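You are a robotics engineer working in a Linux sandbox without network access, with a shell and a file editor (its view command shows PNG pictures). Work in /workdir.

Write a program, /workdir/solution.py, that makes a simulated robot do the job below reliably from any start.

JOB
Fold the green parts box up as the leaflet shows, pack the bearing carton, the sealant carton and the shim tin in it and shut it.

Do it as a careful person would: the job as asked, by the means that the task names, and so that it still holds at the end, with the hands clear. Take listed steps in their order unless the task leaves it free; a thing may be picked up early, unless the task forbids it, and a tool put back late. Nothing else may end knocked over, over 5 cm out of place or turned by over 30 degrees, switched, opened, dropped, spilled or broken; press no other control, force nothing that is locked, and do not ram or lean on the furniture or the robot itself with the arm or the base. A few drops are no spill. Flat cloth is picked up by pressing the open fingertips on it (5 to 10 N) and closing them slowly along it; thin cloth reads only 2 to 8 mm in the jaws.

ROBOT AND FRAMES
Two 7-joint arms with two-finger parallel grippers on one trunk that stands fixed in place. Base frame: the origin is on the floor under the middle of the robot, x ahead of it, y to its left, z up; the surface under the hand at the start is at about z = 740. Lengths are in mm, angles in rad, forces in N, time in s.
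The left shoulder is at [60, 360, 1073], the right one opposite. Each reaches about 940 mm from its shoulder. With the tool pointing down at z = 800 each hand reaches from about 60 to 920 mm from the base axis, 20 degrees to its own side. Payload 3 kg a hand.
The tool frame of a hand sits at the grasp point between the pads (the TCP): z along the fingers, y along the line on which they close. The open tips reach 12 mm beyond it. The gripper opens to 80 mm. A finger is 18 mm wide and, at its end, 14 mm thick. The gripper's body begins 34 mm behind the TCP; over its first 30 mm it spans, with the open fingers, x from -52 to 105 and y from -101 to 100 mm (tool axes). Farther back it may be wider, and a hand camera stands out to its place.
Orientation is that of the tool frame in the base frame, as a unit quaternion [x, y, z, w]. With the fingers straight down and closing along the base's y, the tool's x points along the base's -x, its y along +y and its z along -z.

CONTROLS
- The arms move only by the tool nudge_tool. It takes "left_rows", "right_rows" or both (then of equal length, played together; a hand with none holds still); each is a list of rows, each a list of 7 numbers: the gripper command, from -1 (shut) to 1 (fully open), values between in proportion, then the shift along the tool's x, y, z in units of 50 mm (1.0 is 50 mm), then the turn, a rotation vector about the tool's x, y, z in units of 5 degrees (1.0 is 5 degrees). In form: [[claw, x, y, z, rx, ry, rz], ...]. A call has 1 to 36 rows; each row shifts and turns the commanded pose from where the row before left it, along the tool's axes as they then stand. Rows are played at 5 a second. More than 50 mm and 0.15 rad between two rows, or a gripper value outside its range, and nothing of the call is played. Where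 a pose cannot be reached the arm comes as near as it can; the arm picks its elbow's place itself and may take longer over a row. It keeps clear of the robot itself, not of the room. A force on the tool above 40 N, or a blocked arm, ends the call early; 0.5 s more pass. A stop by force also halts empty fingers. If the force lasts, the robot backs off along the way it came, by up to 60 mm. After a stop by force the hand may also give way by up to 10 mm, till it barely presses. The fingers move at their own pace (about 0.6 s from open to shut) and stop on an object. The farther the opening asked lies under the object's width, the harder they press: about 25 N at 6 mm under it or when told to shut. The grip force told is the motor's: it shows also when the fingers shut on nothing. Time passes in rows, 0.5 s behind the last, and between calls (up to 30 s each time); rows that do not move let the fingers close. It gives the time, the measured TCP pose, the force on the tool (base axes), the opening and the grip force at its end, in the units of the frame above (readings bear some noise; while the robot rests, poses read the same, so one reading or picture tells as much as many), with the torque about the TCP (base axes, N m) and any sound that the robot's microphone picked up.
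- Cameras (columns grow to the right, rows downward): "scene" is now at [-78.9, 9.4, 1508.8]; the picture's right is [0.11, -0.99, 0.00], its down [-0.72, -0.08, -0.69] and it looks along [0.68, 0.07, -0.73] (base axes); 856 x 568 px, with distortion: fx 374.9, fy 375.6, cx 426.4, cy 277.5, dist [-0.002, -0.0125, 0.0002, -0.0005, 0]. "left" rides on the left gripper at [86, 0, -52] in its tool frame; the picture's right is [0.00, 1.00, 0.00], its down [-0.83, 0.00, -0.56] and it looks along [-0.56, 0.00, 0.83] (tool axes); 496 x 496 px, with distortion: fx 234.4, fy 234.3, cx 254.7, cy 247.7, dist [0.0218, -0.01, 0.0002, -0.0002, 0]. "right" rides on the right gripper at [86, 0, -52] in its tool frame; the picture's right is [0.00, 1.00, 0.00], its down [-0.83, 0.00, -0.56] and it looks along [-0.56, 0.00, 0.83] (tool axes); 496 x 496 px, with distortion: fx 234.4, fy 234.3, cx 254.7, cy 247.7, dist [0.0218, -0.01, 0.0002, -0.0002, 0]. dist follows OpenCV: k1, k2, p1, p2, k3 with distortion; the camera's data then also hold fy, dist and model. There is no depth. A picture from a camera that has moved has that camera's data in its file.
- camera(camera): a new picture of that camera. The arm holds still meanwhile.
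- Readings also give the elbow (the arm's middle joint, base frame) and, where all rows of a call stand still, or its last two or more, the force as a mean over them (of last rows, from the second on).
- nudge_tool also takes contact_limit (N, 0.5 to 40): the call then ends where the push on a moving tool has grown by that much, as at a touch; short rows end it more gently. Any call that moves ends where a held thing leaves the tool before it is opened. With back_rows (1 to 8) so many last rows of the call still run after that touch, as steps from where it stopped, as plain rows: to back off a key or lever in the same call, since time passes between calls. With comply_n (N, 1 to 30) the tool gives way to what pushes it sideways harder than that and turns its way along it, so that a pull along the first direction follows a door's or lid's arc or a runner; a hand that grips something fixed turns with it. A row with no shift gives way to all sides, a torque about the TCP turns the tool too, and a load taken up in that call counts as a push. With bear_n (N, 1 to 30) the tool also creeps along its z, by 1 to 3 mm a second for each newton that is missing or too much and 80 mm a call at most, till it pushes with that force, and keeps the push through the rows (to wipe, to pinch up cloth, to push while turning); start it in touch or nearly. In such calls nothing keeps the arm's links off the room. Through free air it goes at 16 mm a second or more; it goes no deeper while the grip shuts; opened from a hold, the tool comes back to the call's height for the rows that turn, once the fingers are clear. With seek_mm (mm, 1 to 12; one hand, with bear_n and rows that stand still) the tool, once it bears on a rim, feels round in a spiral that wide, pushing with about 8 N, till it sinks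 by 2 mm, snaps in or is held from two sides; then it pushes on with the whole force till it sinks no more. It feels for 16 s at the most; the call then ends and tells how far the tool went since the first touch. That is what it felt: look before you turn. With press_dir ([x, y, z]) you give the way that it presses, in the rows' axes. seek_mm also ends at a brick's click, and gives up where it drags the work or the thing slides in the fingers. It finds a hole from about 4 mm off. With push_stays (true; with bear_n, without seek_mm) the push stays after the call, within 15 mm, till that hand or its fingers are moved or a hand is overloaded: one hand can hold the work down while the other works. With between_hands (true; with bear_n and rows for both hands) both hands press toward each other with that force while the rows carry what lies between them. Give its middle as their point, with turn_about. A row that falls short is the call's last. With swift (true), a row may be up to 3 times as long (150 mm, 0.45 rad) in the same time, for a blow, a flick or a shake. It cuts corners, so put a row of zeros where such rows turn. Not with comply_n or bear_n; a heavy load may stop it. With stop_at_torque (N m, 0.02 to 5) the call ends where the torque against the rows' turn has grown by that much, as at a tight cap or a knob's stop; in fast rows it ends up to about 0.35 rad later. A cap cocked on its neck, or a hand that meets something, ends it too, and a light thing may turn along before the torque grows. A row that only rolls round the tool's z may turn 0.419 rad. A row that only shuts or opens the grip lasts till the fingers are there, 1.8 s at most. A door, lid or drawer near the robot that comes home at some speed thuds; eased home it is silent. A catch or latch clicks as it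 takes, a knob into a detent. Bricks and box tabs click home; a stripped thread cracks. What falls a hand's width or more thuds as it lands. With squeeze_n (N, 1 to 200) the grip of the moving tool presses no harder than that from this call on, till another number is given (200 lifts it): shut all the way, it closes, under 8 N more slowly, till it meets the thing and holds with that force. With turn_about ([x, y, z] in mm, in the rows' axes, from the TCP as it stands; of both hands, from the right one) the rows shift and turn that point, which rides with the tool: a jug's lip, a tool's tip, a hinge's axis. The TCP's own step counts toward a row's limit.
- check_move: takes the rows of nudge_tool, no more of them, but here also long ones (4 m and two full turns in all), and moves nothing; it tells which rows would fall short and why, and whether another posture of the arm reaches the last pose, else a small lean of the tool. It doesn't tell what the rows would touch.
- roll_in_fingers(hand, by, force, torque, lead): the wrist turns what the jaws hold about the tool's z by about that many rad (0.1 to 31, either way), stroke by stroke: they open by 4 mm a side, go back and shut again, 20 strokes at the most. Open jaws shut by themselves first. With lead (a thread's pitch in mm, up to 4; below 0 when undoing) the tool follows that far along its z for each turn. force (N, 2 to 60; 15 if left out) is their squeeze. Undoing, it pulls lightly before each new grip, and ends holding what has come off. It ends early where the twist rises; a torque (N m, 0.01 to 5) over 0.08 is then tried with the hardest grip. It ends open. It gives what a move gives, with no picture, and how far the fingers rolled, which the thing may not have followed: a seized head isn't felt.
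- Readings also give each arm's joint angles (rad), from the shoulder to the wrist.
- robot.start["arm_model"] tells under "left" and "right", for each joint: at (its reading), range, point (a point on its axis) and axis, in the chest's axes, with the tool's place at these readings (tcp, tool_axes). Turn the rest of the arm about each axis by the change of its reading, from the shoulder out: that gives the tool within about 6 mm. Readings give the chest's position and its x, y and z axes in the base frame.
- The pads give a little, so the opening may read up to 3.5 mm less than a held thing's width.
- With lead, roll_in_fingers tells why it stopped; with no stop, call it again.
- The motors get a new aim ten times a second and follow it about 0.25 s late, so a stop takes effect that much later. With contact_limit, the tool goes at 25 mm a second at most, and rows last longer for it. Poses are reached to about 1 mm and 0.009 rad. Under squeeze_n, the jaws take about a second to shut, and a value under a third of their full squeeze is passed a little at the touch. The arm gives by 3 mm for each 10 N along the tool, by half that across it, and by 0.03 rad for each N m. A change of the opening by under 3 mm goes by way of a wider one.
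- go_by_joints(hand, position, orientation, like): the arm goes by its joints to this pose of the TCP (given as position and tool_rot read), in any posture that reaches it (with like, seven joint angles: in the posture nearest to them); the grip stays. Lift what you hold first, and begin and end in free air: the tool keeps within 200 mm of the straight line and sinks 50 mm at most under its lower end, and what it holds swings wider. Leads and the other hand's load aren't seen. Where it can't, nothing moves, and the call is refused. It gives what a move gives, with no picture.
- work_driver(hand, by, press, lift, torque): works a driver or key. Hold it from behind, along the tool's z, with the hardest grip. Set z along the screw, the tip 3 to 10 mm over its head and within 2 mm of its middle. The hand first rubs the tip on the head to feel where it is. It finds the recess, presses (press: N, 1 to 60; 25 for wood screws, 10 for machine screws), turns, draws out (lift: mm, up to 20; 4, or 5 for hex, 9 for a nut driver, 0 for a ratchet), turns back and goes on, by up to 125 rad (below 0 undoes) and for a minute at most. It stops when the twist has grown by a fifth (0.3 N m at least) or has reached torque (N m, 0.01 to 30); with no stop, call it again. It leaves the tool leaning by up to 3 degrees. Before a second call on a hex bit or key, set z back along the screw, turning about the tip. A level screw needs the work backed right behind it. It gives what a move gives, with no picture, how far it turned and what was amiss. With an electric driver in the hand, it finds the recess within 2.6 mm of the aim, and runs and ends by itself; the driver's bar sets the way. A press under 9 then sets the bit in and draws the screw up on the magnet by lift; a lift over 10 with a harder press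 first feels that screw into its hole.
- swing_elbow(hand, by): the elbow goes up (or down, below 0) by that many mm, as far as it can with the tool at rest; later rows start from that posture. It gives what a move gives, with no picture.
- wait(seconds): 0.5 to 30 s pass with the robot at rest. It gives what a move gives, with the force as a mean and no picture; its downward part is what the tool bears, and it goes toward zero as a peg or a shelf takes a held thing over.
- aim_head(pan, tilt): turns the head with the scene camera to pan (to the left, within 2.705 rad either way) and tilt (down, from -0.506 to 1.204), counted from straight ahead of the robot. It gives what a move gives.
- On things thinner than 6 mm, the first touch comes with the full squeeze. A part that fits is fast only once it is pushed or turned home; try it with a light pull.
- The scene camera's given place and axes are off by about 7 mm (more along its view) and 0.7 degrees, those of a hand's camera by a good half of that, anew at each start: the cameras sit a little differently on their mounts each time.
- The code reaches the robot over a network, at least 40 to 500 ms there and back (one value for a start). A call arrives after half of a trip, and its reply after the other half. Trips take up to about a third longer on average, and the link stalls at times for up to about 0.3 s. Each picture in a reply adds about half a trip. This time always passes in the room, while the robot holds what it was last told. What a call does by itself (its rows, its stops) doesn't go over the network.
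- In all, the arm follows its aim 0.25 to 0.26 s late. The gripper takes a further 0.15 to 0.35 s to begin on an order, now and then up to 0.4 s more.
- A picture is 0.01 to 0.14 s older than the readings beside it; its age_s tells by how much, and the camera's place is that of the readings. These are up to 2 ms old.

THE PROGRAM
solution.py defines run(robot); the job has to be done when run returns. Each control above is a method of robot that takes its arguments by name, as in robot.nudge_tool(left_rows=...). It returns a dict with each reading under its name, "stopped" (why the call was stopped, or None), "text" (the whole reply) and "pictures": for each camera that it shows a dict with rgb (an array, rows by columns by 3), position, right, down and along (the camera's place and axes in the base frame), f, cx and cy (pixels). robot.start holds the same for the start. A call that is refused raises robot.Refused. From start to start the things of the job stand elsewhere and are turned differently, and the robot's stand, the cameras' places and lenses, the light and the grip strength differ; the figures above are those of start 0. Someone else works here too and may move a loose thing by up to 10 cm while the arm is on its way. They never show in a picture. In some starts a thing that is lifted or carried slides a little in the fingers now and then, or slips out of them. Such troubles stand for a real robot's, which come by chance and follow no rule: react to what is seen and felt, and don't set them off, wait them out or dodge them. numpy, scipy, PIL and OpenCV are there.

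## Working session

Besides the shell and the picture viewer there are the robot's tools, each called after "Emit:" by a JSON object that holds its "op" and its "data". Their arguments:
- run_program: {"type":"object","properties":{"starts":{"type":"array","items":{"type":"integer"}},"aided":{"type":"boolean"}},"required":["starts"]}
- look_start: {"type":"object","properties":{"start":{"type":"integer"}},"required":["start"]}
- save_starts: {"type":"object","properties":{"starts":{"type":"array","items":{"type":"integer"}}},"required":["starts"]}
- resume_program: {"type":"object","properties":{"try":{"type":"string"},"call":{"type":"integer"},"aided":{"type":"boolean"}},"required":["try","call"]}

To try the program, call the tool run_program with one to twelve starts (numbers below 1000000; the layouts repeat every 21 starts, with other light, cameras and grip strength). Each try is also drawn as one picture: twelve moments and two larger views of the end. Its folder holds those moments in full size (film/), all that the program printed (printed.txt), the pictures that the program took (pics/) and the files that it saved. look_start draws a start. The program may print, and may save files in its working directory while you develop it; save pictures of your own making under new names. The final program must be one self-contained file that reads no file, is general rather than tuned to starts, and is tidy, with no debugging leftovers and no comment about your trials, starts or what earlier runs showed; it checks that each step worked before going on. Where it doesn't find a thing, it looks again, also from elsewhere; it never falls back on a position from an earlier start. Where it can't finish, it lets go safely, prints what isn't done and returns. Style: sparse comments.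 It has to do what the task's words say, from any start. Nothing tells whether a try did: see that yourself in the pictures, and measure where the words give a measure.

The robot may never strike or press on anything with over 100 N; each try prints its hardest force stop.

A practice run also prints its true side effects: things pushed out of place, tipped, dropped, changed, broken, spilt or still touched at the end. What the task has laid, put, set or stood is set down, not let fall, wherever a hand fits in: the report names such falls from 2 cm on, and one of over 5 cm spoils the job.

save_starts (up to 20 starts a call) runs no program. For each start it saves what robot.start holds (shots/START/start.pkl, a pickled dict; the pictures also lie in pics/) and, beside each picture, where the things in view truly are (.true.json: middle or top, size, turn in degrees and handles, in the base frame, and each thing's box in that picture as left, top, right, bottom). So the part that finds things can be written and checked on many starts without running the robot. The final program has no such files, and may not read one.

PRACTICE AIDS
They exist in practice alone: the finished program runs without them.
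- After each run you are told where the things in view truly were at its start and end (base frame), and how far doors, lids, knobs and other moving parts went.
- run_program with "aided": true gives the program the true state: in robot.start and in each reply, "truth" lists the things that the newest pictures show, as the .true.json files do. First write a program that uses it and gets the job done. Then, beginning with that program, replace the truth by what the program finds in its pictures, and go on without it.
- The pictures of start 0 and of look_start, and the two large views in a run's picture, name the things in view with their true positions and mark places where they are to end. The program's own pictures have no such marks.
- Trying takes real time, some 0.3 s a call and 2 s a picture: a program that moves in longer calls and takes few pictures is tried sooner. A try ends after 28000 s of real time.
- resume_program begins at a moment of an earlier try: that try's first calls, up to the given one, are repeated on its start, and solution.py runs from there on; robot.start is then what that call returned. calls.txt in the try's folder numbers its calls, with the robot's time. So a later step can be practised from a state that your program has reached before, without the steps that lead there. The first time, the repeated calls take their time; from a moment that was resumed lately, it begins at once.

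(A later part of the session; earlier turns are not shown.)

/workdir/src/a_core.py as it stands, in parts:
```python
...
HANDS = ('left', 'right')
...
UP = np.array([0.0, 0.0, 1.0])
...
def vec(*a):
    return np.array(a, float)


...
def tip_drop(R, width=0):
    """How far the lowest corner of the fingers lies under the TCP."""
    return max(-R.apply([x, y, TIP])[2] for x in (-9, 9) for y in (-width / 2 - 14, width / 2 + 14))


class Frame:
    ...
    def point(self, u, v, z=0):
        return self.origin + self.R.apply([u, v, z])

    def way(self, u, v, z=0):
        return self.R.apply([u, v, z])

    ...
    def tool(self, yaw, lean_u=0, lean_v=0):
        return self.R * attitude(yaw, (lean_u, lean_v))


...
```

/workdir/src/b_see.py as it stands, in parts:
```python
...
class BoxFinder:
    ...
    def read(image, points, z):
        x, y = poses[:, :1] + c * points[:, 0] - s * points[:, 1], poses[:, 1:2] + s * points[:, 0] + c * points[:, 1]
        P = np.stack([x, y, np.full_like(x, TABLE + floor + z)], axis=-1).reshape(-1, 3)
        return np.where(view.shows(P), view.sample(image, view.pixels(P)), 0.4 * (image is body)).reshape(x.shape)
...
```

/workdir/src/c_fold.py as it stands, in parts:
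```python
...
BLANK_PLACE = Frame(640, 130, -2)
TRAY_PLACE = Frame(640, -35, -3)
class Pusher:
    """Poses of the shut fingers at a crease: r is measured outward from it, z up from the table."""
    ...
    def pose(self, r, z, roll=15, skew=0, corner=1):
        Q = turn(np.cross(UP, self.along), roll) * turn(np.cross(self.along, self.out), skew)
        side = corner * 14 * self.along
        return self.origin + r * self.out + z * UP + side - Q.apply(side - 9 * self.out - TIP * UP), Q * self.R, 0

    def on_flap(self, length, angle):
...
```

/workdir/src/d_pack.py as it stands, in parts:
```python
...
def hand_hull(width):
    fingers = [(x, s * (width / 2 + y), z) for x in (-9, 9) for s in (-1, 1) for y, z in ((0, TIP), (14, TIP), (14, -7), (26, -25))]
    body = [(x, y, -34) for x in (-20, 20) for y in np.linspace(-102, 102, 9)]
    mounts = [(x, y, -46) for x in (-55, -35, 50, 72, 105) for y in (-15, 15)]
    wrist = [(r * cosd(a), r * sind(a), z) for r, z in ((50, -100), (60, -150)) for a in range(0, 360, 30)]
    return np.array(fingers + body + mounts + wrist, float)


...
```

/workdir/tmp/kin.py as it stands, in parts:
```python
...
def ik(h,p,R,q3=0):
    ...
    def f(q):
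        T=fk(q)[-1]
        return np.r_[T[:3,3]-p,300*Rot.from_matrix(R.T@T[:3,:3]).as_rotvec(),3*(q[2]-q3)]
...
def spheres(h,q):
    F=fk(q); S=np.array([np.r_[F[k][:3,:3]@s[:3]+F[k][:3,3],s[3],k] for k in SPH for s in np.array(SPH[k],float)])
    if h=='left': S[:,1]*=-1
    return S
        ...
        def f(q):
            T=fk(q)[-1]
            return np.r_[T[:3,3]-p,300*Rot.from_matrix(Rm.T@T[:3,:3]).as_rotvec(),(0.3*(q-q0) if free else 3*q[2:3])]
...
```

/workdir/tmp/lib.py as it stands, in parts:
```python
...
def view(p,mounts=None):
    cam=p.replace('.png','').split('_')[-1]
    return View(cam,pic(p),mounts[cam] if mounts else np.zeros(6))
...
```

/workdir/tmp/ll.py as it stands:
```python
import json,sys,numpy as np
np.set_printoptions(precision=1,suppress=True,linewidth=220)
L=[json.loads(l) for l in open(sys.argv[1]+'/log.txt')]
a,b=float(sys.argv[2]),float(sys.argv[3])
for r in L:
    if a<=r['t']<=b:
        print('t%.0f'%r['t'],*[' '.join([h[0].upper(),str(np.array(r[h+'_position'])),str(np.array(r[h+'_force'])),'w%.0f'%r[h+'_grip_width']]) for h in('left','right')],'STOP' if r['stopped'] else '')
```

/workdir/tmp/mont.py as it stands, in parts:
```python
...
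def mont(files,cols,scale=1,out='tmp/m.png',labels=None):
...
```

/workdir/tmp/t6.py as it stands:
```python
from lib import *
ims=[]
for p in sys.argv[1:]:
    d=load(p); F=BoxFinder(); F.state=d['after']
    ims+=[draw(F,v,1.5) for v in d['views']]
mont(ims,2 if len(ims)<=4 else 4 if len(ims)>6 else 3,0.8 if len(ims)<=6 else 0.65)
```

```bash
cd /workdir && python3 tmp/ll.py runs/038_start3 392 460 | cut -c1-200 | sed 's/L .* R /R /'; echo; python3 tmp/ll.py runs/038_start12 470 522 | sed 's/L .* R /R /'; echo;  python3 tmp/ll.py runs/038_start5 545 592 | sed 's/L .* R /R /'; python3 tmp/t6.py runs/038_start3/look08.pkl runs/038_start3/look09.pkl
```

```text
t396 R [ 653.7 -110.2  851.4] [-0.9  0.1  0.3] w64 
t399 R [ 653.7 -110.1  851.4] [-0.5  0.5 -0.3] w64 
t400 R [ 653.5 -110.   851.5] [0.9 0.5 0.7] w64 
t402 R [ 653.2 -110.2  851.8] [ 0.8 -0.2 -0.2] w64 
t408 R [644.5  22.  833.1] [ 1.5 -4.6  1.7] w63 
t411 R [644.6  36.5 785.9] [1.4 0.9 8.9] w64 
t412 R [643.7  35.5 782.2] [1.  1.3 3.6] w64 
t413 R [643.8  33.9 776.2] [0.4 0.6 1.1] w44 
t414 R [643.7  33.8 776. ] [1.1 0.2 0.2] w44 
t416 R [643.8  33.7 773.4] [0.  0.1 0. ] w31 
t417 R [643.7  33.7 773.3] [-1.1 -0.1 -0.5] w31 
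t418 R [642.9  34.1 770.4] [ 0.7  0.1 -0.1] w30 
t420 R [642.9  34.1 770.3] [-0.5  0.   0.7] w29 
t420 R [642.9  34.  769.2] [ 0.1  0.  -0.1] w30 
t422 R [642.9  34.  769.3] [-0.5  0.  -0.3] w30 
t423 R [642.9  33.7 770.3] [ 0.3  0.6 -0.6] w30 
t424 R [642.9  33.6 770.6] [-0.4 -1.8 -0.5] w30 
t425 R [642.7  33.6 773.3] [0.3 0.1 0.3] w30 
t426 R [642.9  33.4 774.1] [-0.5 -0.4  0.1] w29 
t428 R [643.   33.5 774.1] [-0.3 -0.1 -0.1] w29 
t429 R [643.2  33.7 774. ] [ 0.3  0.7 -0.4] w29 
t431 R [644.5  34.4 764. ] [ 1.9 -0.5  3.6] w29 
t433 R [644.4  35.6 762.6] [-1.6 -0.4 15. ] w28 
t434 R [644.4  35.6 762.6] [-0.8  0.9 16.2] w28 
t436 R [644.6  35.9 762.2] [-0.6  1.1 26.1] w28 
t437 R [644.6  35.9 762.1] [ 0.2  0.7 26.3] w28 
t439 R [644.9  35.9 761.8] [-2.6  0.  34.1] w28 
t442 R [645.   35.8 761.7] [-3.4 -0.2 32.7] w28 
t443 R [645.   35.7 761.7] [-1.4 -1.1 34.5] w28 
t447 R [645.   35.6 761.6] [-3.3 -1.3 35.1] w28 
t448 R [645.1  35.6 761.6] [-0.9  1.4 33.4] w28 
t451 R [645.1  35.4 761.5] [ 1.5  1.  33.8] w28 
t452 R [645.1  35.5 761.5] [ 2.7  1.3 32. ] w28 
t456 R [645.1  35.3 761.4] [ 1.7  0.8 34.6] w27 
t458 R [643.3  34.3 765.2] [ 0.8 -0.1  0.4] w27 
t460 R [643.3  34.4 765.5] [-0.2  0.6  1.6] w60 

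t473 R [ 652.6 -108.3  853.5] [ 1.   0.4 -0.7] w64 
t476 R [ 652.4 -108.2  853.7] [-0.1 -0.1  0.6] w64 
t477 R [ 652.5 -108.2  853.7] [ 0.2 -1.1 -0.4] w64 
t479 R [ 652.1 -108.3  854. ] [ 0.1  0.1 -0.5] w64 
t485 R [644.   24.8 835.8] [-0.3 -4.2  1.6] w63 
t488 R [644.6  38.9 786.2] [0.1 0.2 7.9] w64 
t489 R [644.6  38.3 783.1] [0.4 0.7 2.9] w64 
t491 R [644.9  38.4 779.6] [0.3 0.4 3.7] w44 
t492 R [644.9  38.2 779.3] [0.2 0.5 2.3] w44 
t494 R [644.6  36.9 776.7] [-0.6 -2.1  3.6] w28 
t495 R [644.5  37.2 776.9] [-0.3  0.4  1.5] w32 STOP
t496 R [644.4  37.  776.9] [0.4 1.  0.1] w26 STOP
t498 R [644.6  36.8 777. ] [-0.5 -0.5 -0.2] w26 
t499 R [644.8  37.  773. ] [-0.7 -3.3  8.1] w16 
t500 R [644.2  36.8 771.8] [0.4 0.1 1.5] w17 STOP
t502 R [644.1  36.6 771.4] [ 0.5 -1.1  2.8] w13 
t504 R [644.4  37.5 770.7] [-0.2 -1.3  3.5] w17 
t506 R [644.3  37.2 770.2] [ 0.4 -1.2  1.2] w11 
t508 R [644.3  36.9 769.8] [-0.2 -1.1  1.5] w9 
t509 R [644.3  37.  769.7] [-0.2 -0.8  2.1] w9 
t511 R [644.2  36.7 769.3] [-0.2 -0.9  1.6] w9 
t512 R [645.6  37.2 765.9] [-0.2 -1.7  8.1] w9 
t514 R [645.3  37.3 764.7] [ 0.1 -1.8 15.2] w9 
t515 R [645.3  37.3 764.7] [-0.2 -1.  14.8] w9 
t517 R [645.3  37.2 764.4] [ 1.6 -1.3 24.2] w9 
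t519 R [645.3  37.2 764.4] [ 0.3 -0.8 24.6] w9 
t520 R [645.7  36.7 762.8] [ 1.  -1.8 29.4] w9 

t545 R [ 654.1 -112.2  851.9] [0.2 0.3 0.3] w64 
t548 R [ 653.7 -112.   851.7] [-0.3 -0.4 -0.9] w64 
t550 R [ 653.4 -111.7  851.8] [ 0.1 -0.1  0.2] w64 
t552 R [ 653.  -111.9  852.2] [-0.3  0.6  0.7] w64 
t558 R [647.5  22.4 834.3] [-0.7 -2.5  2. ] w63 
t561 R [647.6  36.7 785.5] [1.6 1.2 8.2] w64 
t563 R [647.3  36.  781.7] [-0.3  0.8  3. ] w64 
t564 R [647.2  35.2 778. ] [-0.6  1.3  2.3] w44 
t566 R [647.3  34.7 777.8] [-0.4  0.7  2.1] w44 
t567 R [647.7  33.9 775.8] [ 0.2 -1.8  2.5] w31 
t569 R [647.8  34.2 775.7] [-0.4 -1.9  3.2] w29 
t571 R [648.   35.2 772.8] [-0.7 -2.5  5.8] w16 
t572 R [647.8  34.8 772.3] [-0.1 -0.6  3.8] w15 
t574 R [647.9  34.5 772.1] [-0.5 -1.1  5.4] w15 
t576 R [648.   33.9 771.2] [ 0.4 -1.1  3.5] w11 
t579 R [648.1  34.4 771. ] [-0.1 -2.2  2.9] w10 
t580 R [648.1  34.4 770.9] [ 0.5 -1.3  2.5] w10 
t582 R [648.1  34.4 770.9] [ 0.3 -1.5  2.7] w10 
t584 R [648.6  34.6 765.9] [-0.7 -1.9  8.2] w10 
t586 R [648.7  34.1 764.6] [-0.7 -2.3 16.6] w9 
t587 R [648.8  34.1 764.5] [-1.2 -2.4 17.6] w9 
t589 R [648.8  33.9 764.1] [ 0.  -1.5 25. ] w9 
t591 R [648.6  34.1 764.1] [ 0.4 -0.6 25.1] w9 
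```

View /workdir/tmp/m.png

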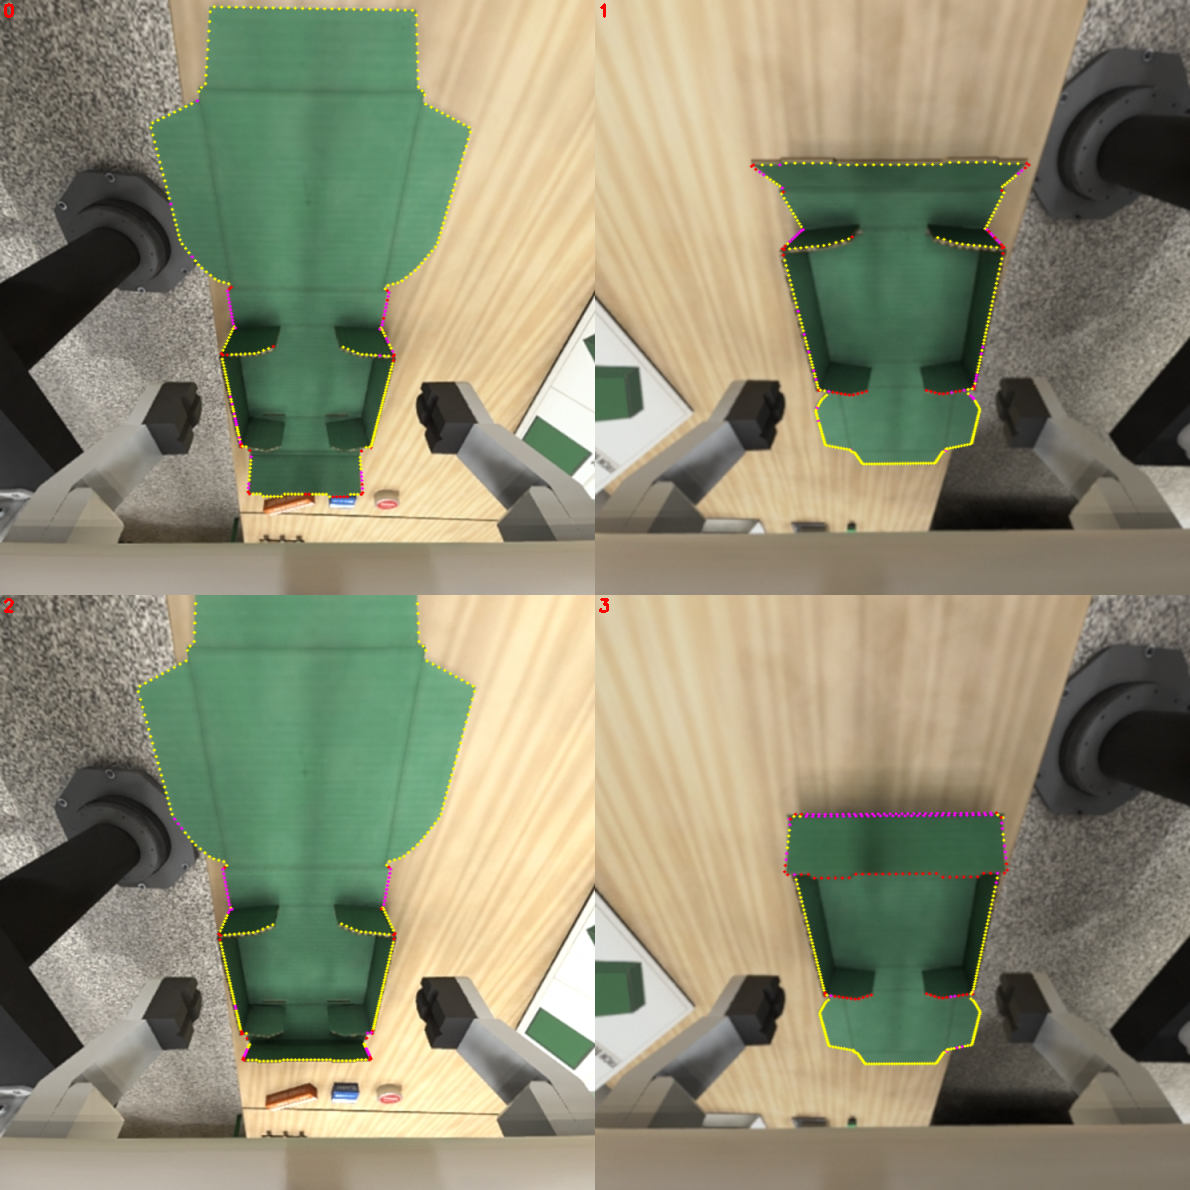

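```bash
cd /workdir && cat tmp/kin.py; ls tmp/*.py; grep -n "meet the other" runs/038_start12/log.txt | head -3 | cut -c1-1800
```

```text
import numpy as np
from scipy.spatial.transform import Rotation as Rot
from scipy.optimize import least_squares
DH=[(0,0,0),(0,0,-90),(0,316,90),(82.5,0,90),(-82.5,384,-90),(0,0,90),(88,0,90)]
LO=np.array([-2.86,-1.73,-2.86,-3.037,-2.86,0.018,-2.86]);HI=np.array([2.86,1.73,2.86,-0.105,2.86,3.717,2.86])
def fk(q):
    T=np.eye(4); T[:3,3]=[60,-360,1073]; out=[]
    for (a,d,al),t in zip(DH,q):
        al=np.radians(al); c,s,ca,sa=np.cos(t),np.sin(t),np.cos(al),np.sin(al)
        T=T@np.array([[c,-s,0,a],[s*ca,c*ca,-sa,-sa*d],[s*sa,c*sa,ca,ca*d],[0,0,0,1]]); out.append(T)
    H=np.eye(4); H[:3,:3]=Rot.from_euler('z',135,degrees=True).as_matrix(); H[2,3]=207
    return out+[T@H]
M=np.diag([1,-1,1.])
SPH={4:[(0,55,0,60),(0,75,0,60),(0,0,-220,60),(0,50,-180,50),(0,80,-140,32),(0,85,-110,32),(0,90,-80,32),(0,95,-50,32)],
     5:[(0,0,0,55),(88,35,0,50),(88,-10,0,50)],6:[(0,0,70,48),(40,40,85,25)],
     7:[(0,y,z,24) for y in(-80,-40,0,40,80) for z in(-56,-80)]+[(88,0,-62,22),(55,0,-70,16),(-38,0,-66,22),(0,0,0,15)],3:[(0,0,20,55),(-80,95,0,60),(0,0,60,55)]}
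def ik(h,p,R,q3=0):
    R=R.as_matrix(); p=np.array(p,float)
    if h=='left': p=M@p; R=M@R@M
    def f(q):
        T=fk(q)[-1]
        return np.r_[T[:3,3]-p,300*Rot.from_matrix(R.T@T[:3,:3]).as_rotvec(),3*(q[2]-q3)]
    best=None
    for q7 in(0.8,-1.5,2.5):
        r=least_squares(f,[0.5,0.8,0,-1.3,0,2.1,q7],bounds=(LO,HI))
        if best is None or r.cost<best.cost: best=r
        if r.cost<1: break
    return best.x,np.linalg.norm(f(best.x)[:6])
def spheres(h,q):
    F=fk(q); S=np.array([np.r_[F[k][:3,:3]@s[:3]+F[k][:3,3],s[3],k] for k in SPH for s in np.array(SPH[k],float)])
    if h=='left': S[:,1]*=-1
    return S
def clear(L,R,q3=0):
    ql,el=ik("left",*L[:2],q3); qr,er=ik("right",*R[:2],q3); a,b=spheres('left',ql),spheres('right',qr)
    D=np.linalg.norm(a[:,None,:3]-b[None,:,:3],axis=2)-a[:,None,3]-b[None,:,3]
    i,j=np.unravel_index(D.argmin(),D.shape)
    return 'gap %4.0f (%d-%d) err %.0f %.0f q4 %.2f %.2f q7 %.1f %.1f'%(D.min(),a[i,4]+1,b[j,4]+1,el,er,ql[3],qr[3],ql[6],qr[6])
def follow(h,poses,q=None,free=False):
    out=[]
    if q is None: q=ik(h,*poses[0][:2])[0]
    for p,R,*_ in poses:
        Rm=R.as_matrix(); p=np.array(p,float)
        if h=='left': p=M@p; Rm=M@Rm@M
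        q0=q.copy()
        def f(q):
            T=fk(q)[-1]
            return np.r_[T[:3,3]-p,300*Rot.from_matrix(Rm.T@T[:3,:3]).as_rotvec(),(0.3*(q-q0) if free else 3*q[2:3])]
        r=least_squares(f,q,bounds=(LO,HI)); q=r.x; out.append((q,np.linalg.norm(r.fun[:6])))
    return out
tmp/a.py
tmp/e.py
tmp/gap.py
tmp/k1.py
tmp/k2.py
tmp/kin.py
tmp/lg.py
tmp/lib.py
tmp/lib0.py
tmp/ll.py
tmp/mock.py
tmp/mont.py
tmp/ortho.py
tmp/t1.py
tmp/t10.py
tmp/t11.py
tmp/t12.py
tmp/t2.py
tmp/t3.py
tmp/t4.py
tmp/t5.py
tmp/t6.py
tmp/t7.py
tmp/t8.py
tmp/t9.py
tmp/t_park.py
tmp/vis.py
203:{"stopped": null, "text": "t: 584.1\nleft_position: [503.2, 259.0, 848.1]\nleft_tool_rot: [-0.011, 1.0, -0.001, 0.003]\nleft_force: [-0.1, 0.7, -1.0]\nleft_ft_torque: [0.01, -0.02, 0.01]\nleft_grip_width: 0.0\nleft_grasp_force: 25.2\nleft_joint angles: [0.01, 0.171, 0.201, 2.553, -0.079, 0.419, 0.3]\nleft_elbow: [194.4, 340.4, 1368.9]\nleft hand out of reach, approached as far as the arm can: row 4 (row 4: the arm would meet the other arm; short by 12.0 mm and 0.017 rad)\nright_position: [683.2, 196.5, 756.6]\nright_tool_rot: [0.981, -0.025, 0.011, -0.193]\nright_force: [-4.2, -0.8, 28.4]\nright_still pressing with: 28\nright_ft_torque: [-0.21, 0.11, -0.02]\nright_grip_width: 0.5\nright_grasp_force: 24.9\nright_joint angles: [0.405, 1.457, 0.66, 0.752, -0.45, 0.796, -2.375]\nright_elbow: [336.8, -186.1, 1045.7]\nleft joints allow a turn about the tool's z of: [2.269, 0.0]\nchest position: [-0.5, -0.0, 1073.1]\nchest axes: [[1.0, 0.0, 0.0007], [0.0, 1.0, 0.0002], [-0.0007, -0.0002, 1.0]]\nhead pan, tilt: [0.063, 0.787]", "t": 584.1, "left_position": [503.2, 259.0, 848.1], "left_tool_rot": [-0.011, 1.0, -0.001, 0.003], "left_force": [-0.1, 0.7, -1.0], "left_ft_torque": [0.01, -0.02, 0.01], "left_grip_width":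 0.0, "left_grasp_force": 25.2, "left_joint angles": [0.01, 0.171, 0.201, 2.553, -0.079, 0.419, 0.3], "left_elbow": [194.4, 340.4, 1368.9], "left hand out of reach, approached as far as the arm can": "row 4 (row 4: the arm would meet the other arm; short by 12.0 mm and 0.017 rad)", "right_position": [683.2, 196.5, 756.6], "right_tool_rot": [0.981, -0.025, 0.011, -0.193], "right_force": [-4.2, -0.8, 28.4], "right_still pressing with": 28, "right_ft_torque": [-0.21, 0.11, -0.02], "right_grip_width": 0.5, "right_grasp_force": 24.9, "right_joint angles": [0.405, 1.457,
204:{"stopped": null, "text": "t: 585.3\nleft_position: [503.2, 259.0, 848.1]\nleft_tool_rot: [-0.011, 1.0, -0.001, 0.003]\nleft_force: [0.5, -0.6, 0.7]\nleft_ft_torque: [-0.02, -0.02, 0.0]\nleft_grip_width: 0.0\nleft_grasp_force: 25.1\nleft_joint angles: [0.01, 0.171, 0.201, 2.553, -0.079, 0.419, 0.3]\nleft_elbow: [194.4, 340.4, 1368.9]\nleft hand out of reach, approached as far as the arm can: row 2 (row 2: the arm would meet the other arm; short by 4.0 mm and 0.0 rad)\nright_position: [683.2, 196.5, 756.6]\nright_tool_rot: [0.981, -0.025, 0.011, -0.193]\nright_force: [-2.9, -1.0, 28.4]\nright_still pressing with: 28\nright_ft_torque: [-0.26, 0.12, -0.01]\nright_grip_width: 0.5\nright_grasp_force: 24.7\nright_joint angles: [0.405, 1.457, 0.66, 0.752, -0.45, 0.796, -2.375]\nright_elbow: [336.8, -186.1, 1045.7]\nleft joints allow a turn about the tool's z of: [2.269, 0.0]\nchest position: [-0.5, -0.0, 1073.1]\nchest axes: [[1.0, 0.0, 0.0007], [0.0, 1.0, 0.0002], [-0.0007, -0.0002, 1.0]]\nhead pan, tilt: [0.063, 0.787]", "t": 585.3, "left_position": [503.2, 259.0, 848.1], "left_tool_rot": [-0.011, 1.0, -0.001, 0.003], "left_force": [0.5, -0.6, 0.7], "left_ft_torque": [-0.02, -0.02, 0.0], "left_grip_width": 0.0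, "left_grasp_force": 25.1, "left_joint angles": [0.01, 0.171, 0.201, 2.553, -0.079, 0.419, 0.3], "left_elbow": [194.4, 340.4, 1368.9], "left hand out of reach, approached as far as the arm can": "row 2 (row 2: the arm would meet the other arm; short by 4.0 mm and 0.0 rad)", "right_position": [683.2, 196.5, 756.6], "right_tool_rot": [0.981, -0.025, 0.011, -0.193], "right_force": [-2.9, -1.0, 28.4], "right_still pressing with": 28, "right_ft_torque": [-0.26, 0.12, -0.01], "right_grip_width": 0.5, "right_grasp_force": 24.7, "right_joint angles": [0.405, 1.457, 0.66, 0
205:{"stopped": null, "text": "t: 586.2\nleft_position: [503.6, 259.0, 849.5]\nleft_tool_rot: [-0.011, 1.0, -0.001, 0.003]\nleft_force: [-0.8, -0.8, 0.7]\nleft_ft_torque: [0.0, 0.03, 0.0]\nleft_grip_width: 0.0\nleft_grasp_force: 25.1\nleft_joint angles: [0.01, 0.168, 0.201, 2.552, -0.077, 0.422, 0.3]\nleft_elbow: [192.1, 341.0, 1369.8]\nleft hand out of reach, approached as far as the arm can: row 1 (row 1: the arm would meet the other arm; short by 20.0 mm and 0.0 rad)\nright_position: [683.2, 196.5, 756.6]\nright_tool_rot: [0.981, -0.025, 0.011, -0.193]\nright_force: [-3.4, 0.2, 28.8]\nright_still pressing with: 28\nright_ft_torque: [-0.23, 0.14, -0.01]\nright_grip_width: 0.5\nright_grasp_force: 24.7\nright_joint angles: [0.405, 1.457, 0.66, 0.752, -0.45, 0.796, -2.375]\nright_elbow: [336.8, -186.1, 1045.7]\nleft joints allow a turn about the tool's z of: [2.269, 0.0]\nchest position: [-0.5, -0.0, 1073.1]\nchest axes: [[1.0, 0.0, 0.0007], [0.0, 1.0, 0.0002], [-0.0007, -0.0002, 1.0]]\nhead pan, tilt: [0.063, 0.787]", "t": 586.2, "left_position": [503.6, 259.0, 849.5], "left_tool_rot": [-0.011, 1.0, -0.001, 0.003], "left_force": [-0.8, -0.8, 0.7], "left_ft_torque": [0.0, 0.03, 0.0], "left_grip_width": 0.0, "left_grasp_force":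 25.1, "left_joint angles": [0.01, 0.168, 0.201, 2.552, -0.077, 0.422, 0.3], "left_elbow": [192.1, 341.0, 1369.8], "left hand out of reach, approached as far as the arm can": "row 1 (row 1: the arm would meet the other arm; short by 20.0 mm and 0.0 rad)", "right_position": [683.2, 196.5, 756.6], "right_tool_rot": [0.981, -0.025, 0.011, -0.193], "right_force": [-3.4, 0.2, 28.8], "right_still pressing with": 28, "right_ft_torque": [-0.23, 0.14, -0.01], "right_grip_width": 0.5, "right_grasp_force": 24.7, "right_joint angles": [0.405, 1.457, 0.66, 0.752
```

```bash
cd /workdir && cat tmp/gap.py | head -30; cat > tmp/k3.py <<'EOF'
from lib import *
exec(open('/workdir/src/c_fold.py').read())
import kin
box=TRAY_PLACE
L=(vec(503.2,259,848.1),box.tool(0)); Rr=(vec(683.2,196.5,756.6),box.tool(180,0,-22))
def gap(L,R,q3r,q3l=0.0):
    ql,el=kin.ik('left',*L[:2],q3l); qr,er=kin.ik('right',*R[:2],q3r); a,b=kin.spheres('left',ql),kin.spheres('right',qr)
    D=np.linalg.norm(a[:,None,:3]-b[None,:,:3],axis=2)-a[:,None,3]-b[None,:,3]
    i,j=np.unravel_index(D.argmin(),D.shape); return '%.0f(%d-%d)e%.0f'%(D.min(),a[i,4]+1,b[j,4]+1,max(el,er)),qr
for q3 in (0,0.66,-0.66): print(q3,*gap(L,Rr,q3))
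EOF
python3 tmp/k3.py
```

```text
import sys,json; sys.path[:0]=['.','tmp']
import numpy as np
from kin import *
np.set_printoptions(precision=2,suppress=True,linewidth=200)
def conv(h,q):
    q=np.array(q,float); s=-1 if h=='left' else 1
    return np.array([s*q[0],q[1],s*q[2],-q[3],s*q[4],np.pi-q[5],s*q[6]+np.pi/4])
def gap(r):
    a,b=[spheres(h,conv(h,r[h+'_joint angles'])) for h in('left','right')]
    D=np.linalg.norm(a[:,None,:3]-b[None,:,:3],axis=2)-a[:,None,3]-b[None,:,3]
    i,j=np.unravel_index(D.argmin(),D.shape); return D.min(),int(a[i,4]+1),int(b[j,4]+1)
if __name__=='__main__':
    L=[json.loads(l) for l in open(sys.argv[1]+'/log.txt')]
    r=L[5]
    for h in('left','right'):
        T=fk(conv(h,r[h+'_joint angles']))[-1]; print(T[:3,3],r[h+'_position'],T[:3,0],Rot.from_quat(r[h+'_tool_rot']).apply([1,0,0]))
    for r in L:
        g=gap(r)
        if g[0]<float(sys.argv[2]) or 'other arm' in r['text']: print('t%.0f'%r['t'],'%.0f %d-%d'%g,np.array(r['left_position']).round(),np.array(r['right_position']).round(),r['left_joint angles'][2],r['right_joint angles'][2],'MEET' if 'other arm' in r['text'] else '')
0 -3(8-5)e0 [ 0.7  1.4  0.  -0.7  0.4  2.3 -1.9]
0.66 6(8-5)e0 [ 0.4  1.5  0.7 -0.7 -0.4  2.3 -1.6]
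-0.66 -0(8-5)e0 [ 0.9  1.5 -0.7 -0.7  1.1  2.2 -2. ]
```

```bash
cd /workdir && cat > tmp/k3.py <<'EOF'
from lib import *
exec(open('/workdir/src/c_fold.py').read())
import kin
box=TRAY_PLACE
def sph(h,P,q3):
    q,e=kin.ik(h,*P[:2],q3); return kin.spheres(h,q),e
def gap(a,b):
    D=np.linalg.norm(a[:,None,:3]-b[None,:,:3],axis=2)-a[:,None,3]-b[None,:,3]
    i,j=np.unravel_index(D.argmin(),D.shape); return D.min(),a[i,4]+1,b[j,4]+1
for su,pv,holds in ((-1,275,[(30,232,180,0,-22),(30,215,180,0,-30),(45,215,180,10,-30),(40,200,180,0,-35)]),(-1,285,[(30,232,180,0,-22),(30,215,180,0,-30),(30,225,180,0,-35)]),(1,275,[(-45,235,0,-10,-20)])):
    R=box.tool(-180 if su>0 else 0); P=Pusher(box.point(su*87.4,pv),box.way(su,0),box.way(0,1),R,10)
    poses={'hi':(P.pose(51,95,0,5,-1)),'mid':P.pose(51,45,0,5,-1),'low':P.pose(44,0,0,5,-1),'55':P.on_flap(44,55),'100':P.on_flap(44,100),'163':P.on_flap(44,163),'up':(P.on_flap(44,50)[0]+55*UP,P.on_flap(44,50)[1])}
    S={k:sph('left',p,0)[0] for k,p in poses.items()}
    for u,v,yaw,lu,lv in holds:
        Rr=box.tool(yaw,lu,lv)
        for q3 in (0,0.6):
            b,e=sph('right',(box.point(u,v,3+tip_drop(Rr)),Rr),q3)
            print(su,pv,(u,v,lu,lv),q3,'e%.0f'%e,*['%s %.0f(%d-%d)'%(k,*gap(a,b)) for k,a in S.items()], 'low %.0f'%((b[:,2]-b[:,3])[b[:,4]==7][:-1].min()-740))
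EOF
python3 tmp/k3.py
```

```text
-1 275 (30, 232, 0, -22) 0 e0 hi -14(8-5) mid 12(6-5) low 4(6-5) 55 -19(5-5) 100 -19(5-5) 163 -43(5-5) up -17(8-5) low 18
-1 275 (30, 232, 0, -22) 0.6 e0 hi -9(8-5) mid 18(8-5) low 26(6-5) 55 1(5-5) 100 4(5-5) 163 -16(5-5) up -1(8-5) low 18
-1 275 (30, 215, 0, -30) 0 e0 hi 3(8-5) mid 32(6-5) low 27(6-5) 55 -2(5-5) 100 -4(5-5) 163 -25(5-5) up 5(8-5) low 5
-1 275 (30, 215, 0, -30) 0.6 e0 hi 11(8-5) mid 31(8-5) low 54(6-5) 55 24(5-5) 100 29(5-5) 163 12(5-5) up 25(8-5) low 5
-1 275 (45, 215, 10, -30) 0 e2 hi 50(8-5) mid 74(8-5) low 71(6-5) 55 42(5-5) 100 37(5-5) 163 15(5-5) up 51(8-5) low 6
-1 275 (45, 215, 10, -30) 0.6 e2 hi 51(8-5) mid 74(8-5) low 75(6-5) 55 46(5-5) 100 42(5-5) 163 20(5-5) up 53(8-5) low 6
-1 275 (40, 200, 0, -35) 0 e0 hi 30(8-5) mid 57(8-5) low 54(6-5) 55 23(5-5) 100 20(5-5) 163 -1(5-5) up 33(8-5) low -3
-1 275 (40, 200, 0, -35) 0.6 e0 hi 31(8-5) mid 49(8-5) low 73(6-5) 55 41(5-5) 100 46(5-5) 163 28(5-5) up 44(8-5) low -3
-1 285 (30, 232, 0, -22) 0 e0 hi -11(8-5) mid 20(6-5) low 13(6-5) 55 -14(5-5) 100 -14(5-5) 163 -36(5-5) up -10(8-5) low 18
-1 285 (30, 232, 0, -22) 0.6 e0 hi -3(8-5) mid 23(8-5) low 35(6-5) 55 6(5-5) 100 10(5-5) 163 -8(5-5) up 8(8-5) low 18
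-1 285 (30, 215, 0, -30) 0 e0 hi 8(8-5) mid 38(8-5) low 35(6-5) 55 3(5-5) 100 2(5-5) 163 -17(5-5) up 13(8-5) low 5
-1 285 (30, 215, 0, -30) 0.6 e0 hi 19(8-5) mid 38(8-5) low 63(6-5) 55 30(5-5) 100 36(5-5) 163 20(5-5) up 34(8-5) low 5
-1 285 (30, 225, 0, -35) 0 e0 hi 13(8-5) mid 42(8-5) low 38(6-5) 55 6(5-5) 100 5(5-5) 163 -16(5-5) up 16(8-5) low -3
-1 285 (30, 225, 0, -35) 0.6 e0 hi 16(8-5) mid 35(8-5) low 59(6-5) 55 27(5-5) 100 33(5-5) 163 16(5-5) up 30(8-5) low -3
1 275 (-45, 235, -10, -20) 0 e0 hi 55(5-6) mid 30(5-6) low 7(5-6) 55 49(5-6) 100 39(5-6) 163 13(5-6) up 68(5-6) low 21
1 275 (-45, 235, -10, -20) 0.6 e0 hi 55(5-6) mid 30(5-6) low 7(5-6) 55 49(5-6) 100 39(5-6) 163 13(5-6) up 68(5-6) low 21
```

```bash
cd /workdir && cat > tmp/k3.py <<'EOF'
from lib import *
exec(open('/workdir/src/c_fold.py').read())
import kin
def sph(h,P,q3):
    q,e=kin.ik(h,*P[:2],q3); return kin.spheres(h,q),e
def gap(a,b):
    D=np.linalg.norm(a[:,None,:3]-b[None,:,:3],axis=2)-a[:,None,3]-b[None,:,3]
    i,j=np.unravel_index(D.argmin(),D.shape); return D.min(),a[i,4]+1,b[j,4]+1
def case(box,hand,su,u0,pv,al,L,drift,holds):
    other=[h for h in HANDS if h!=hand][0]
    R=box.tool(-180 if su>0 else 0); P=Pusher(box.point(su*u0,pv),box.way(su,0),box.way(0,al),R,drift)
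    poses={'hi':(P.pose(L+7,95,0,5,-1)),'mid':P.pose(L+7,45,0,5,-1),'low':P.pose(L,0,0,5,-1),'55':P.on_flap(L,55),'100':P.on_flap(L,100),'163':P.on_flap(L,163),'up':(P.on_flap(L,50)[0]+55*UP,P.on_flap(L,50)[1])}
    S={k:sph(hand,p,0.2)[0] for k,p in poses.items()}
    for u,v,yaw,lu,lv in holds:
        Rr=box.tool(yaw,lu,lv)
        b,e=sph(other,(box.point(u,v,3+tip_drop(Rr)),Rr),0.3)
        print(hand,su,pv,(u,v,yaw,lu,lv),'e%.0f'%e,*['%s %.0f(%d-%d)'%(k,*gap(a,b)) for k,a in S.items()], 'low %.1f'%((Rr.apply(hand_hull(0))[16:,2].min()+3+tip_drop(Rr))))
exec(open('/workdir/src/d_pack.py').read())
case(BLANK_PLACE,'right',-1,91.5,-25,-1,53,20,[(30,42,-180,14,17)])
case(BLANK_PLACE,'left',1,91.5,25,1,53,20,[(-30,-48,0,0,-20)])
case(TRAY_PLACE,'right',-1,87.4,232,-1,44,10,[(30,299,-180,14,17),(45,290,-180,20,20),(55,280,-180,25,20),(55,265,-180,28,20)])
case(TRAY_PLACE,'left',-1,87.4,285,1,44,10,[(45,215,180,10,-22),(50,200,180,10,-24),(45,185,180,5,-24)])
case(TRAY_PLACE,'left',1,87.4,280,1,44,10,[(-45,235,0,-10,-20),(-50,225,0,-10,-22),(-55,235,0,-18,-20)])
EOF
python3 tmp/k3.py
```

```text
right -1 -25 (30, 42, -180, 14, 17) e0 hi 37(6-5) mid 47(6-5) low 50(6-5) 55 60(6-5) 100 49(8-5) 163 37(8-8) up 54(8-5) low 18.0
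left 1 25 (-30, -48, 0, 0, -20) e0 hi 46(5-6) mid 32(5-6) low 15(5-6) 55 49(5-6) 100 58(5-6) 163 31(8-8) up 67(5-6) low 16.6
right -1 232 (30, 299, -180, 14, 17) e0 hi 13(6-5) mid 29(6-5) low 42(6-5) 55 54(6-5) 100 40(6-5) 163 30(6-5) up 50(7-5) low 18.0
right -1 232 (45, 290, -180, 20, 20) e0 hi 26(6-5) mid 45(6-5) low 67(6-5) 55 86(6-5) 100 70(6-5) 163 54(8-8) up 76(6-5) low 10.8
right -1 232 (55, 280, -180, 25, 20) e0 hi 28(6-5) mid 42(6-5) low 64(6-5) 55 90(6-5) 100 79(6-5) 163 66(8-8) up 78(6-5) low 8.7
right -1 232 (55, 265, -180, 28, 20) e0 hi 23(6-5) mid 35(6-5) low 56(6-5) 55 84(6-5) 100 72(6-5) 163 65(6-5) up 70(6-5) low 6.8
left -1 285 (45, 215, 180, 10, -22) e12 hi 42(8-5) mid 68(8-5) low 64(6-5) 55 44(5-5) 100 40(5-5) 163 22(5-5) up 45(8-5) low 10.8
left -1 285 (50, 200, 180, 10, -24) e5 hi 58(8-5) mid 82(8-5) low 82(6-5) 55 62(5-5) 100 57(5-5) 163 39(5-5) up 62(8-5) low 7.3
left -1 285 (45, 185, 180, 5, -24) e0 hi 46(8-5) mid 70(8-5) low 77(6-5) 55 53(5-5) 100 51(5-5) 163 35(5-5) up 53(8-5) low 8.6
left 1 280 (-45, 235, 0, -10, -20) e0 hi 56(5-6) mid 37(5-6) low 17(5-6) 55 48(5-6) 100 40(5-6) 163 16(5-6) up 69(5-6) low 14.2
left 1 280 (-50, 225, 0, -10, -22) e0 hi 70(5-6) mid 52(5-6) low 33(5-6) 55 62(5-6) 100 55(5-6) 163 32(5-6) up 84(5-6) low 10.8
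left 1 280 (-55, 235, 0, -18, -20) e0 hi 94(5-6) mid 68(5-6) low 47(5-6) 55 78(5-6) 100 66(5-6) 163 39(5-6) up 102(5-6) low 11.5
```

```bash
cd /workdir && ls runs/038_start18/pics runs/038_start0/pics | grep png | tr '\n' ' '; cat tmp/mont.py; python3 - <<'EOF'
import sys; sys.path.insert(0,'/workdir/tmp')
from lib import *
P=lambda r,a,b:[p for p in sorted(glob.glob(f'runs/038_start{r}/pics/*.png'))][a:b]
fs=P(18,12,16)+P(0,12,16)
print(fs)
mont([cv2.resize(cv2.imread(f),None,fx=1,fy=1)[:496,:496] if 'scene' not in f else cv2.imread(f)[72:568,200:696] for f in fs],4,0.9)
EOF
```

```text
000_left.png 000_right.png 000_scene.png 001_scene.png 002_left.png 003_right.png 006_left.png 007_right.png 009_left.png 010_right.png 013_left.png 014_right.png 019_right.png 021_right.png 024_right.png 026_right.png 045_right.png 048_right.png 050_right.png 053_right.png 072_right.png 074_right.png 077_right.png 000_left.png 000_right.png 000_scene.png 001_scene.png 002_left.png 003_right.png 006_left.png 007_right.png 009_left.png 010_right.png 013_left.png 014_right.png 019_right.png 021_right.png 024_right.png 026_right.png 029_right.png import cv2,numpy as np,sys
def mont(files,cols,scale=1,out='tmp/m.png',labels=None):
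    ims=[cv2.imread(f) if isinstance(f,str) else f for f in files]
    ims=[cv2.resize(i,None,fx=scale,fy=scale,interpolation=cv2.INTER_AREA if scale<1 else cv2.INTER_CUBIC) for i in ims]
    h=max(i.shape[0] for i in ims);w=max(i.shape[1] for i in ims)
    rows=(len(ims)+cols-1)//cols
    M=np.zeros((rows*h,cols*w,3),np.uint8)
    for k,i in enumerate(ims):
        M[k//cols*h:k//cols*h+i.shape[0],k%cols*w:k%cols*w+i.shape[1]]=i
        cv2.putText(M,str(labels[k] if labels else k),(k%cols*w+3,k//cols*h+16),0,0.55,(0,0,255),2)
    cv2.imwrite(out,M)
['runs/038_start18/pics/019_right.png', 'runs/038_start18/pics/021_right.png', 'runs/038_start18/pics/024_right.png', 'runs/038_start18/pics/026_right.png', 'runs/038_start0/pics/019_right.png', 'runs/038_start0/pics/021_right.png', 'runs/038_start0/pics/024_right.png', 'runs/038_start0/pics/026_right.png']
```

View /workdir/tmp/m.png

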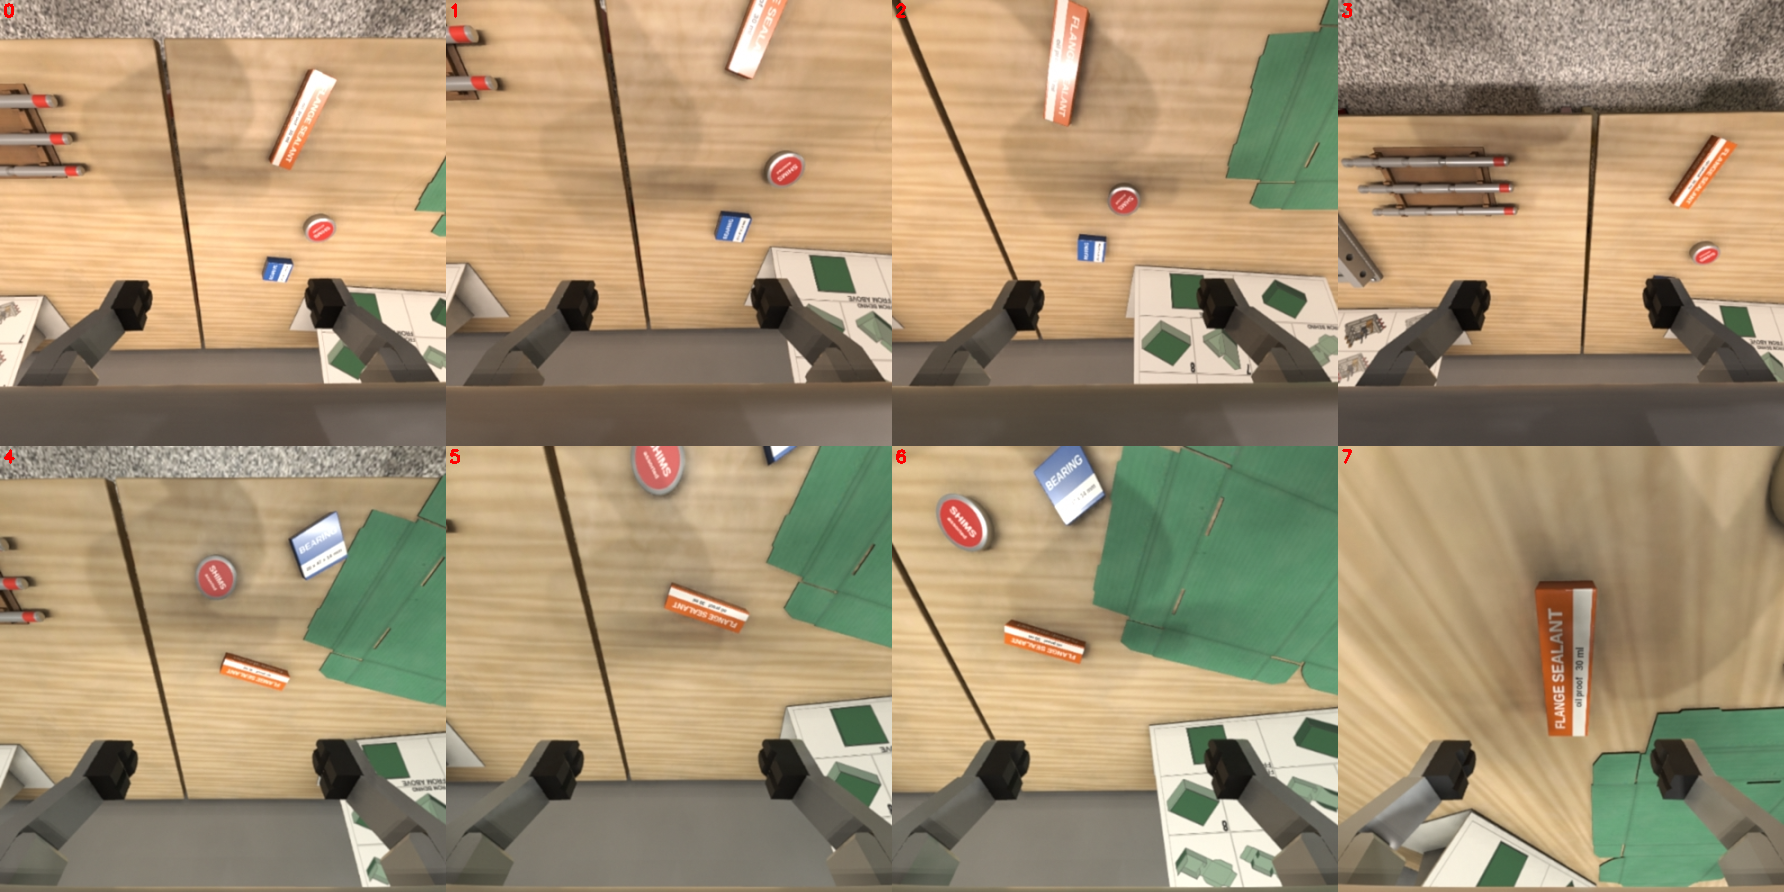

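```bash
cd /workdir && ls runs/038_start18/pics | head -8; python3 - <<'EOF'
import sys; sys.path.insert(0,'/workdir/tmp')
from lib import *
np.set_printoptions(precision=2)
for f,pts in (('runs/038_start18/pics/019_right.png',[(358,100),(345,125),(335,150),(322,175),(380,120),(300,100),(420,60)]),('runs/038_start0/pics/019_right.png',[(365,88),(340,110),(360,130),(300,100),(240,130)]),('runs/038_start18/pics/024_right.png',[(208,20),(205,60),(195,120),(230,60)])):
    v=view(f); r,g,b=cv2.split(np.log(v.rgb+8)); warm,yellow=r-g,g-b
    wood=(warm>0.02)&(warm<0.45)&(yellow>0.15)&(yellow<0.7); w0,y0,l0=[np.median(c[wood]) for c in (warm,yellow,g)]
    print(f,w0,y0,np.exp(l0))
    for x,y in pts: print('  ',v.rgb[y,x].round(),np.array([warm[y,x]-w0,yellow[y,x]-y0,g[y,x]-l0]))
EOF
```

```text
000_left.json
000_left.png
000_right.json
000_right.png
000_scene.json
000_scene.png
001_scene.json
001_scene.png
runs/038_start18/pics/019_right.png 0.20179796 0.27989578 186.28676
   [253. 251. 234.] [-0.19 -0.21  0.33]
   [248. 220. 190.] [-0.08 -0.14  0.2 ]
   [252. 191. 151.] [ 0.06 -0.05  0.07]
   [238. 165. 129.] [ 0.15 -0.05 -0.07]
   [225. 182. 140.] [-0.   -0.03  0.02]
   [224. 184. 144.] [-0.01 -0.04  0.03]
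   [204. 163. 118.] [ 0.01  0.03 -0.09]
runs/038_start0/pics/019_right.png 0.13901854 0.2626834 172.35358
   [251. 255. 255.] [-0.15 -0.26  0.42]
   [230. 238. 251.] [-0.17 -0.31  0.36]
   [254. 254. 251.] [-0.14 -0.25  0.42]
   [196. 172. 136.] [-0.01 -0.04  0.04]
   [192.  92.  87.] [ 0.56 -0.21 -0.54]
runs/038_start18/pics/024_right.png 0.19892979 0.27279806 173.26387
   [233. 159. 128.] [ 0.17 -0.07 -0.04]
   [254. 209. 187.] [-0.01 -0.17  0.22]
   [237. 149. 115.] [ 0.25 -0.03 -0.1 ]
   [169. 138. 106.] [-0.01 -0.03 -0.17]
```

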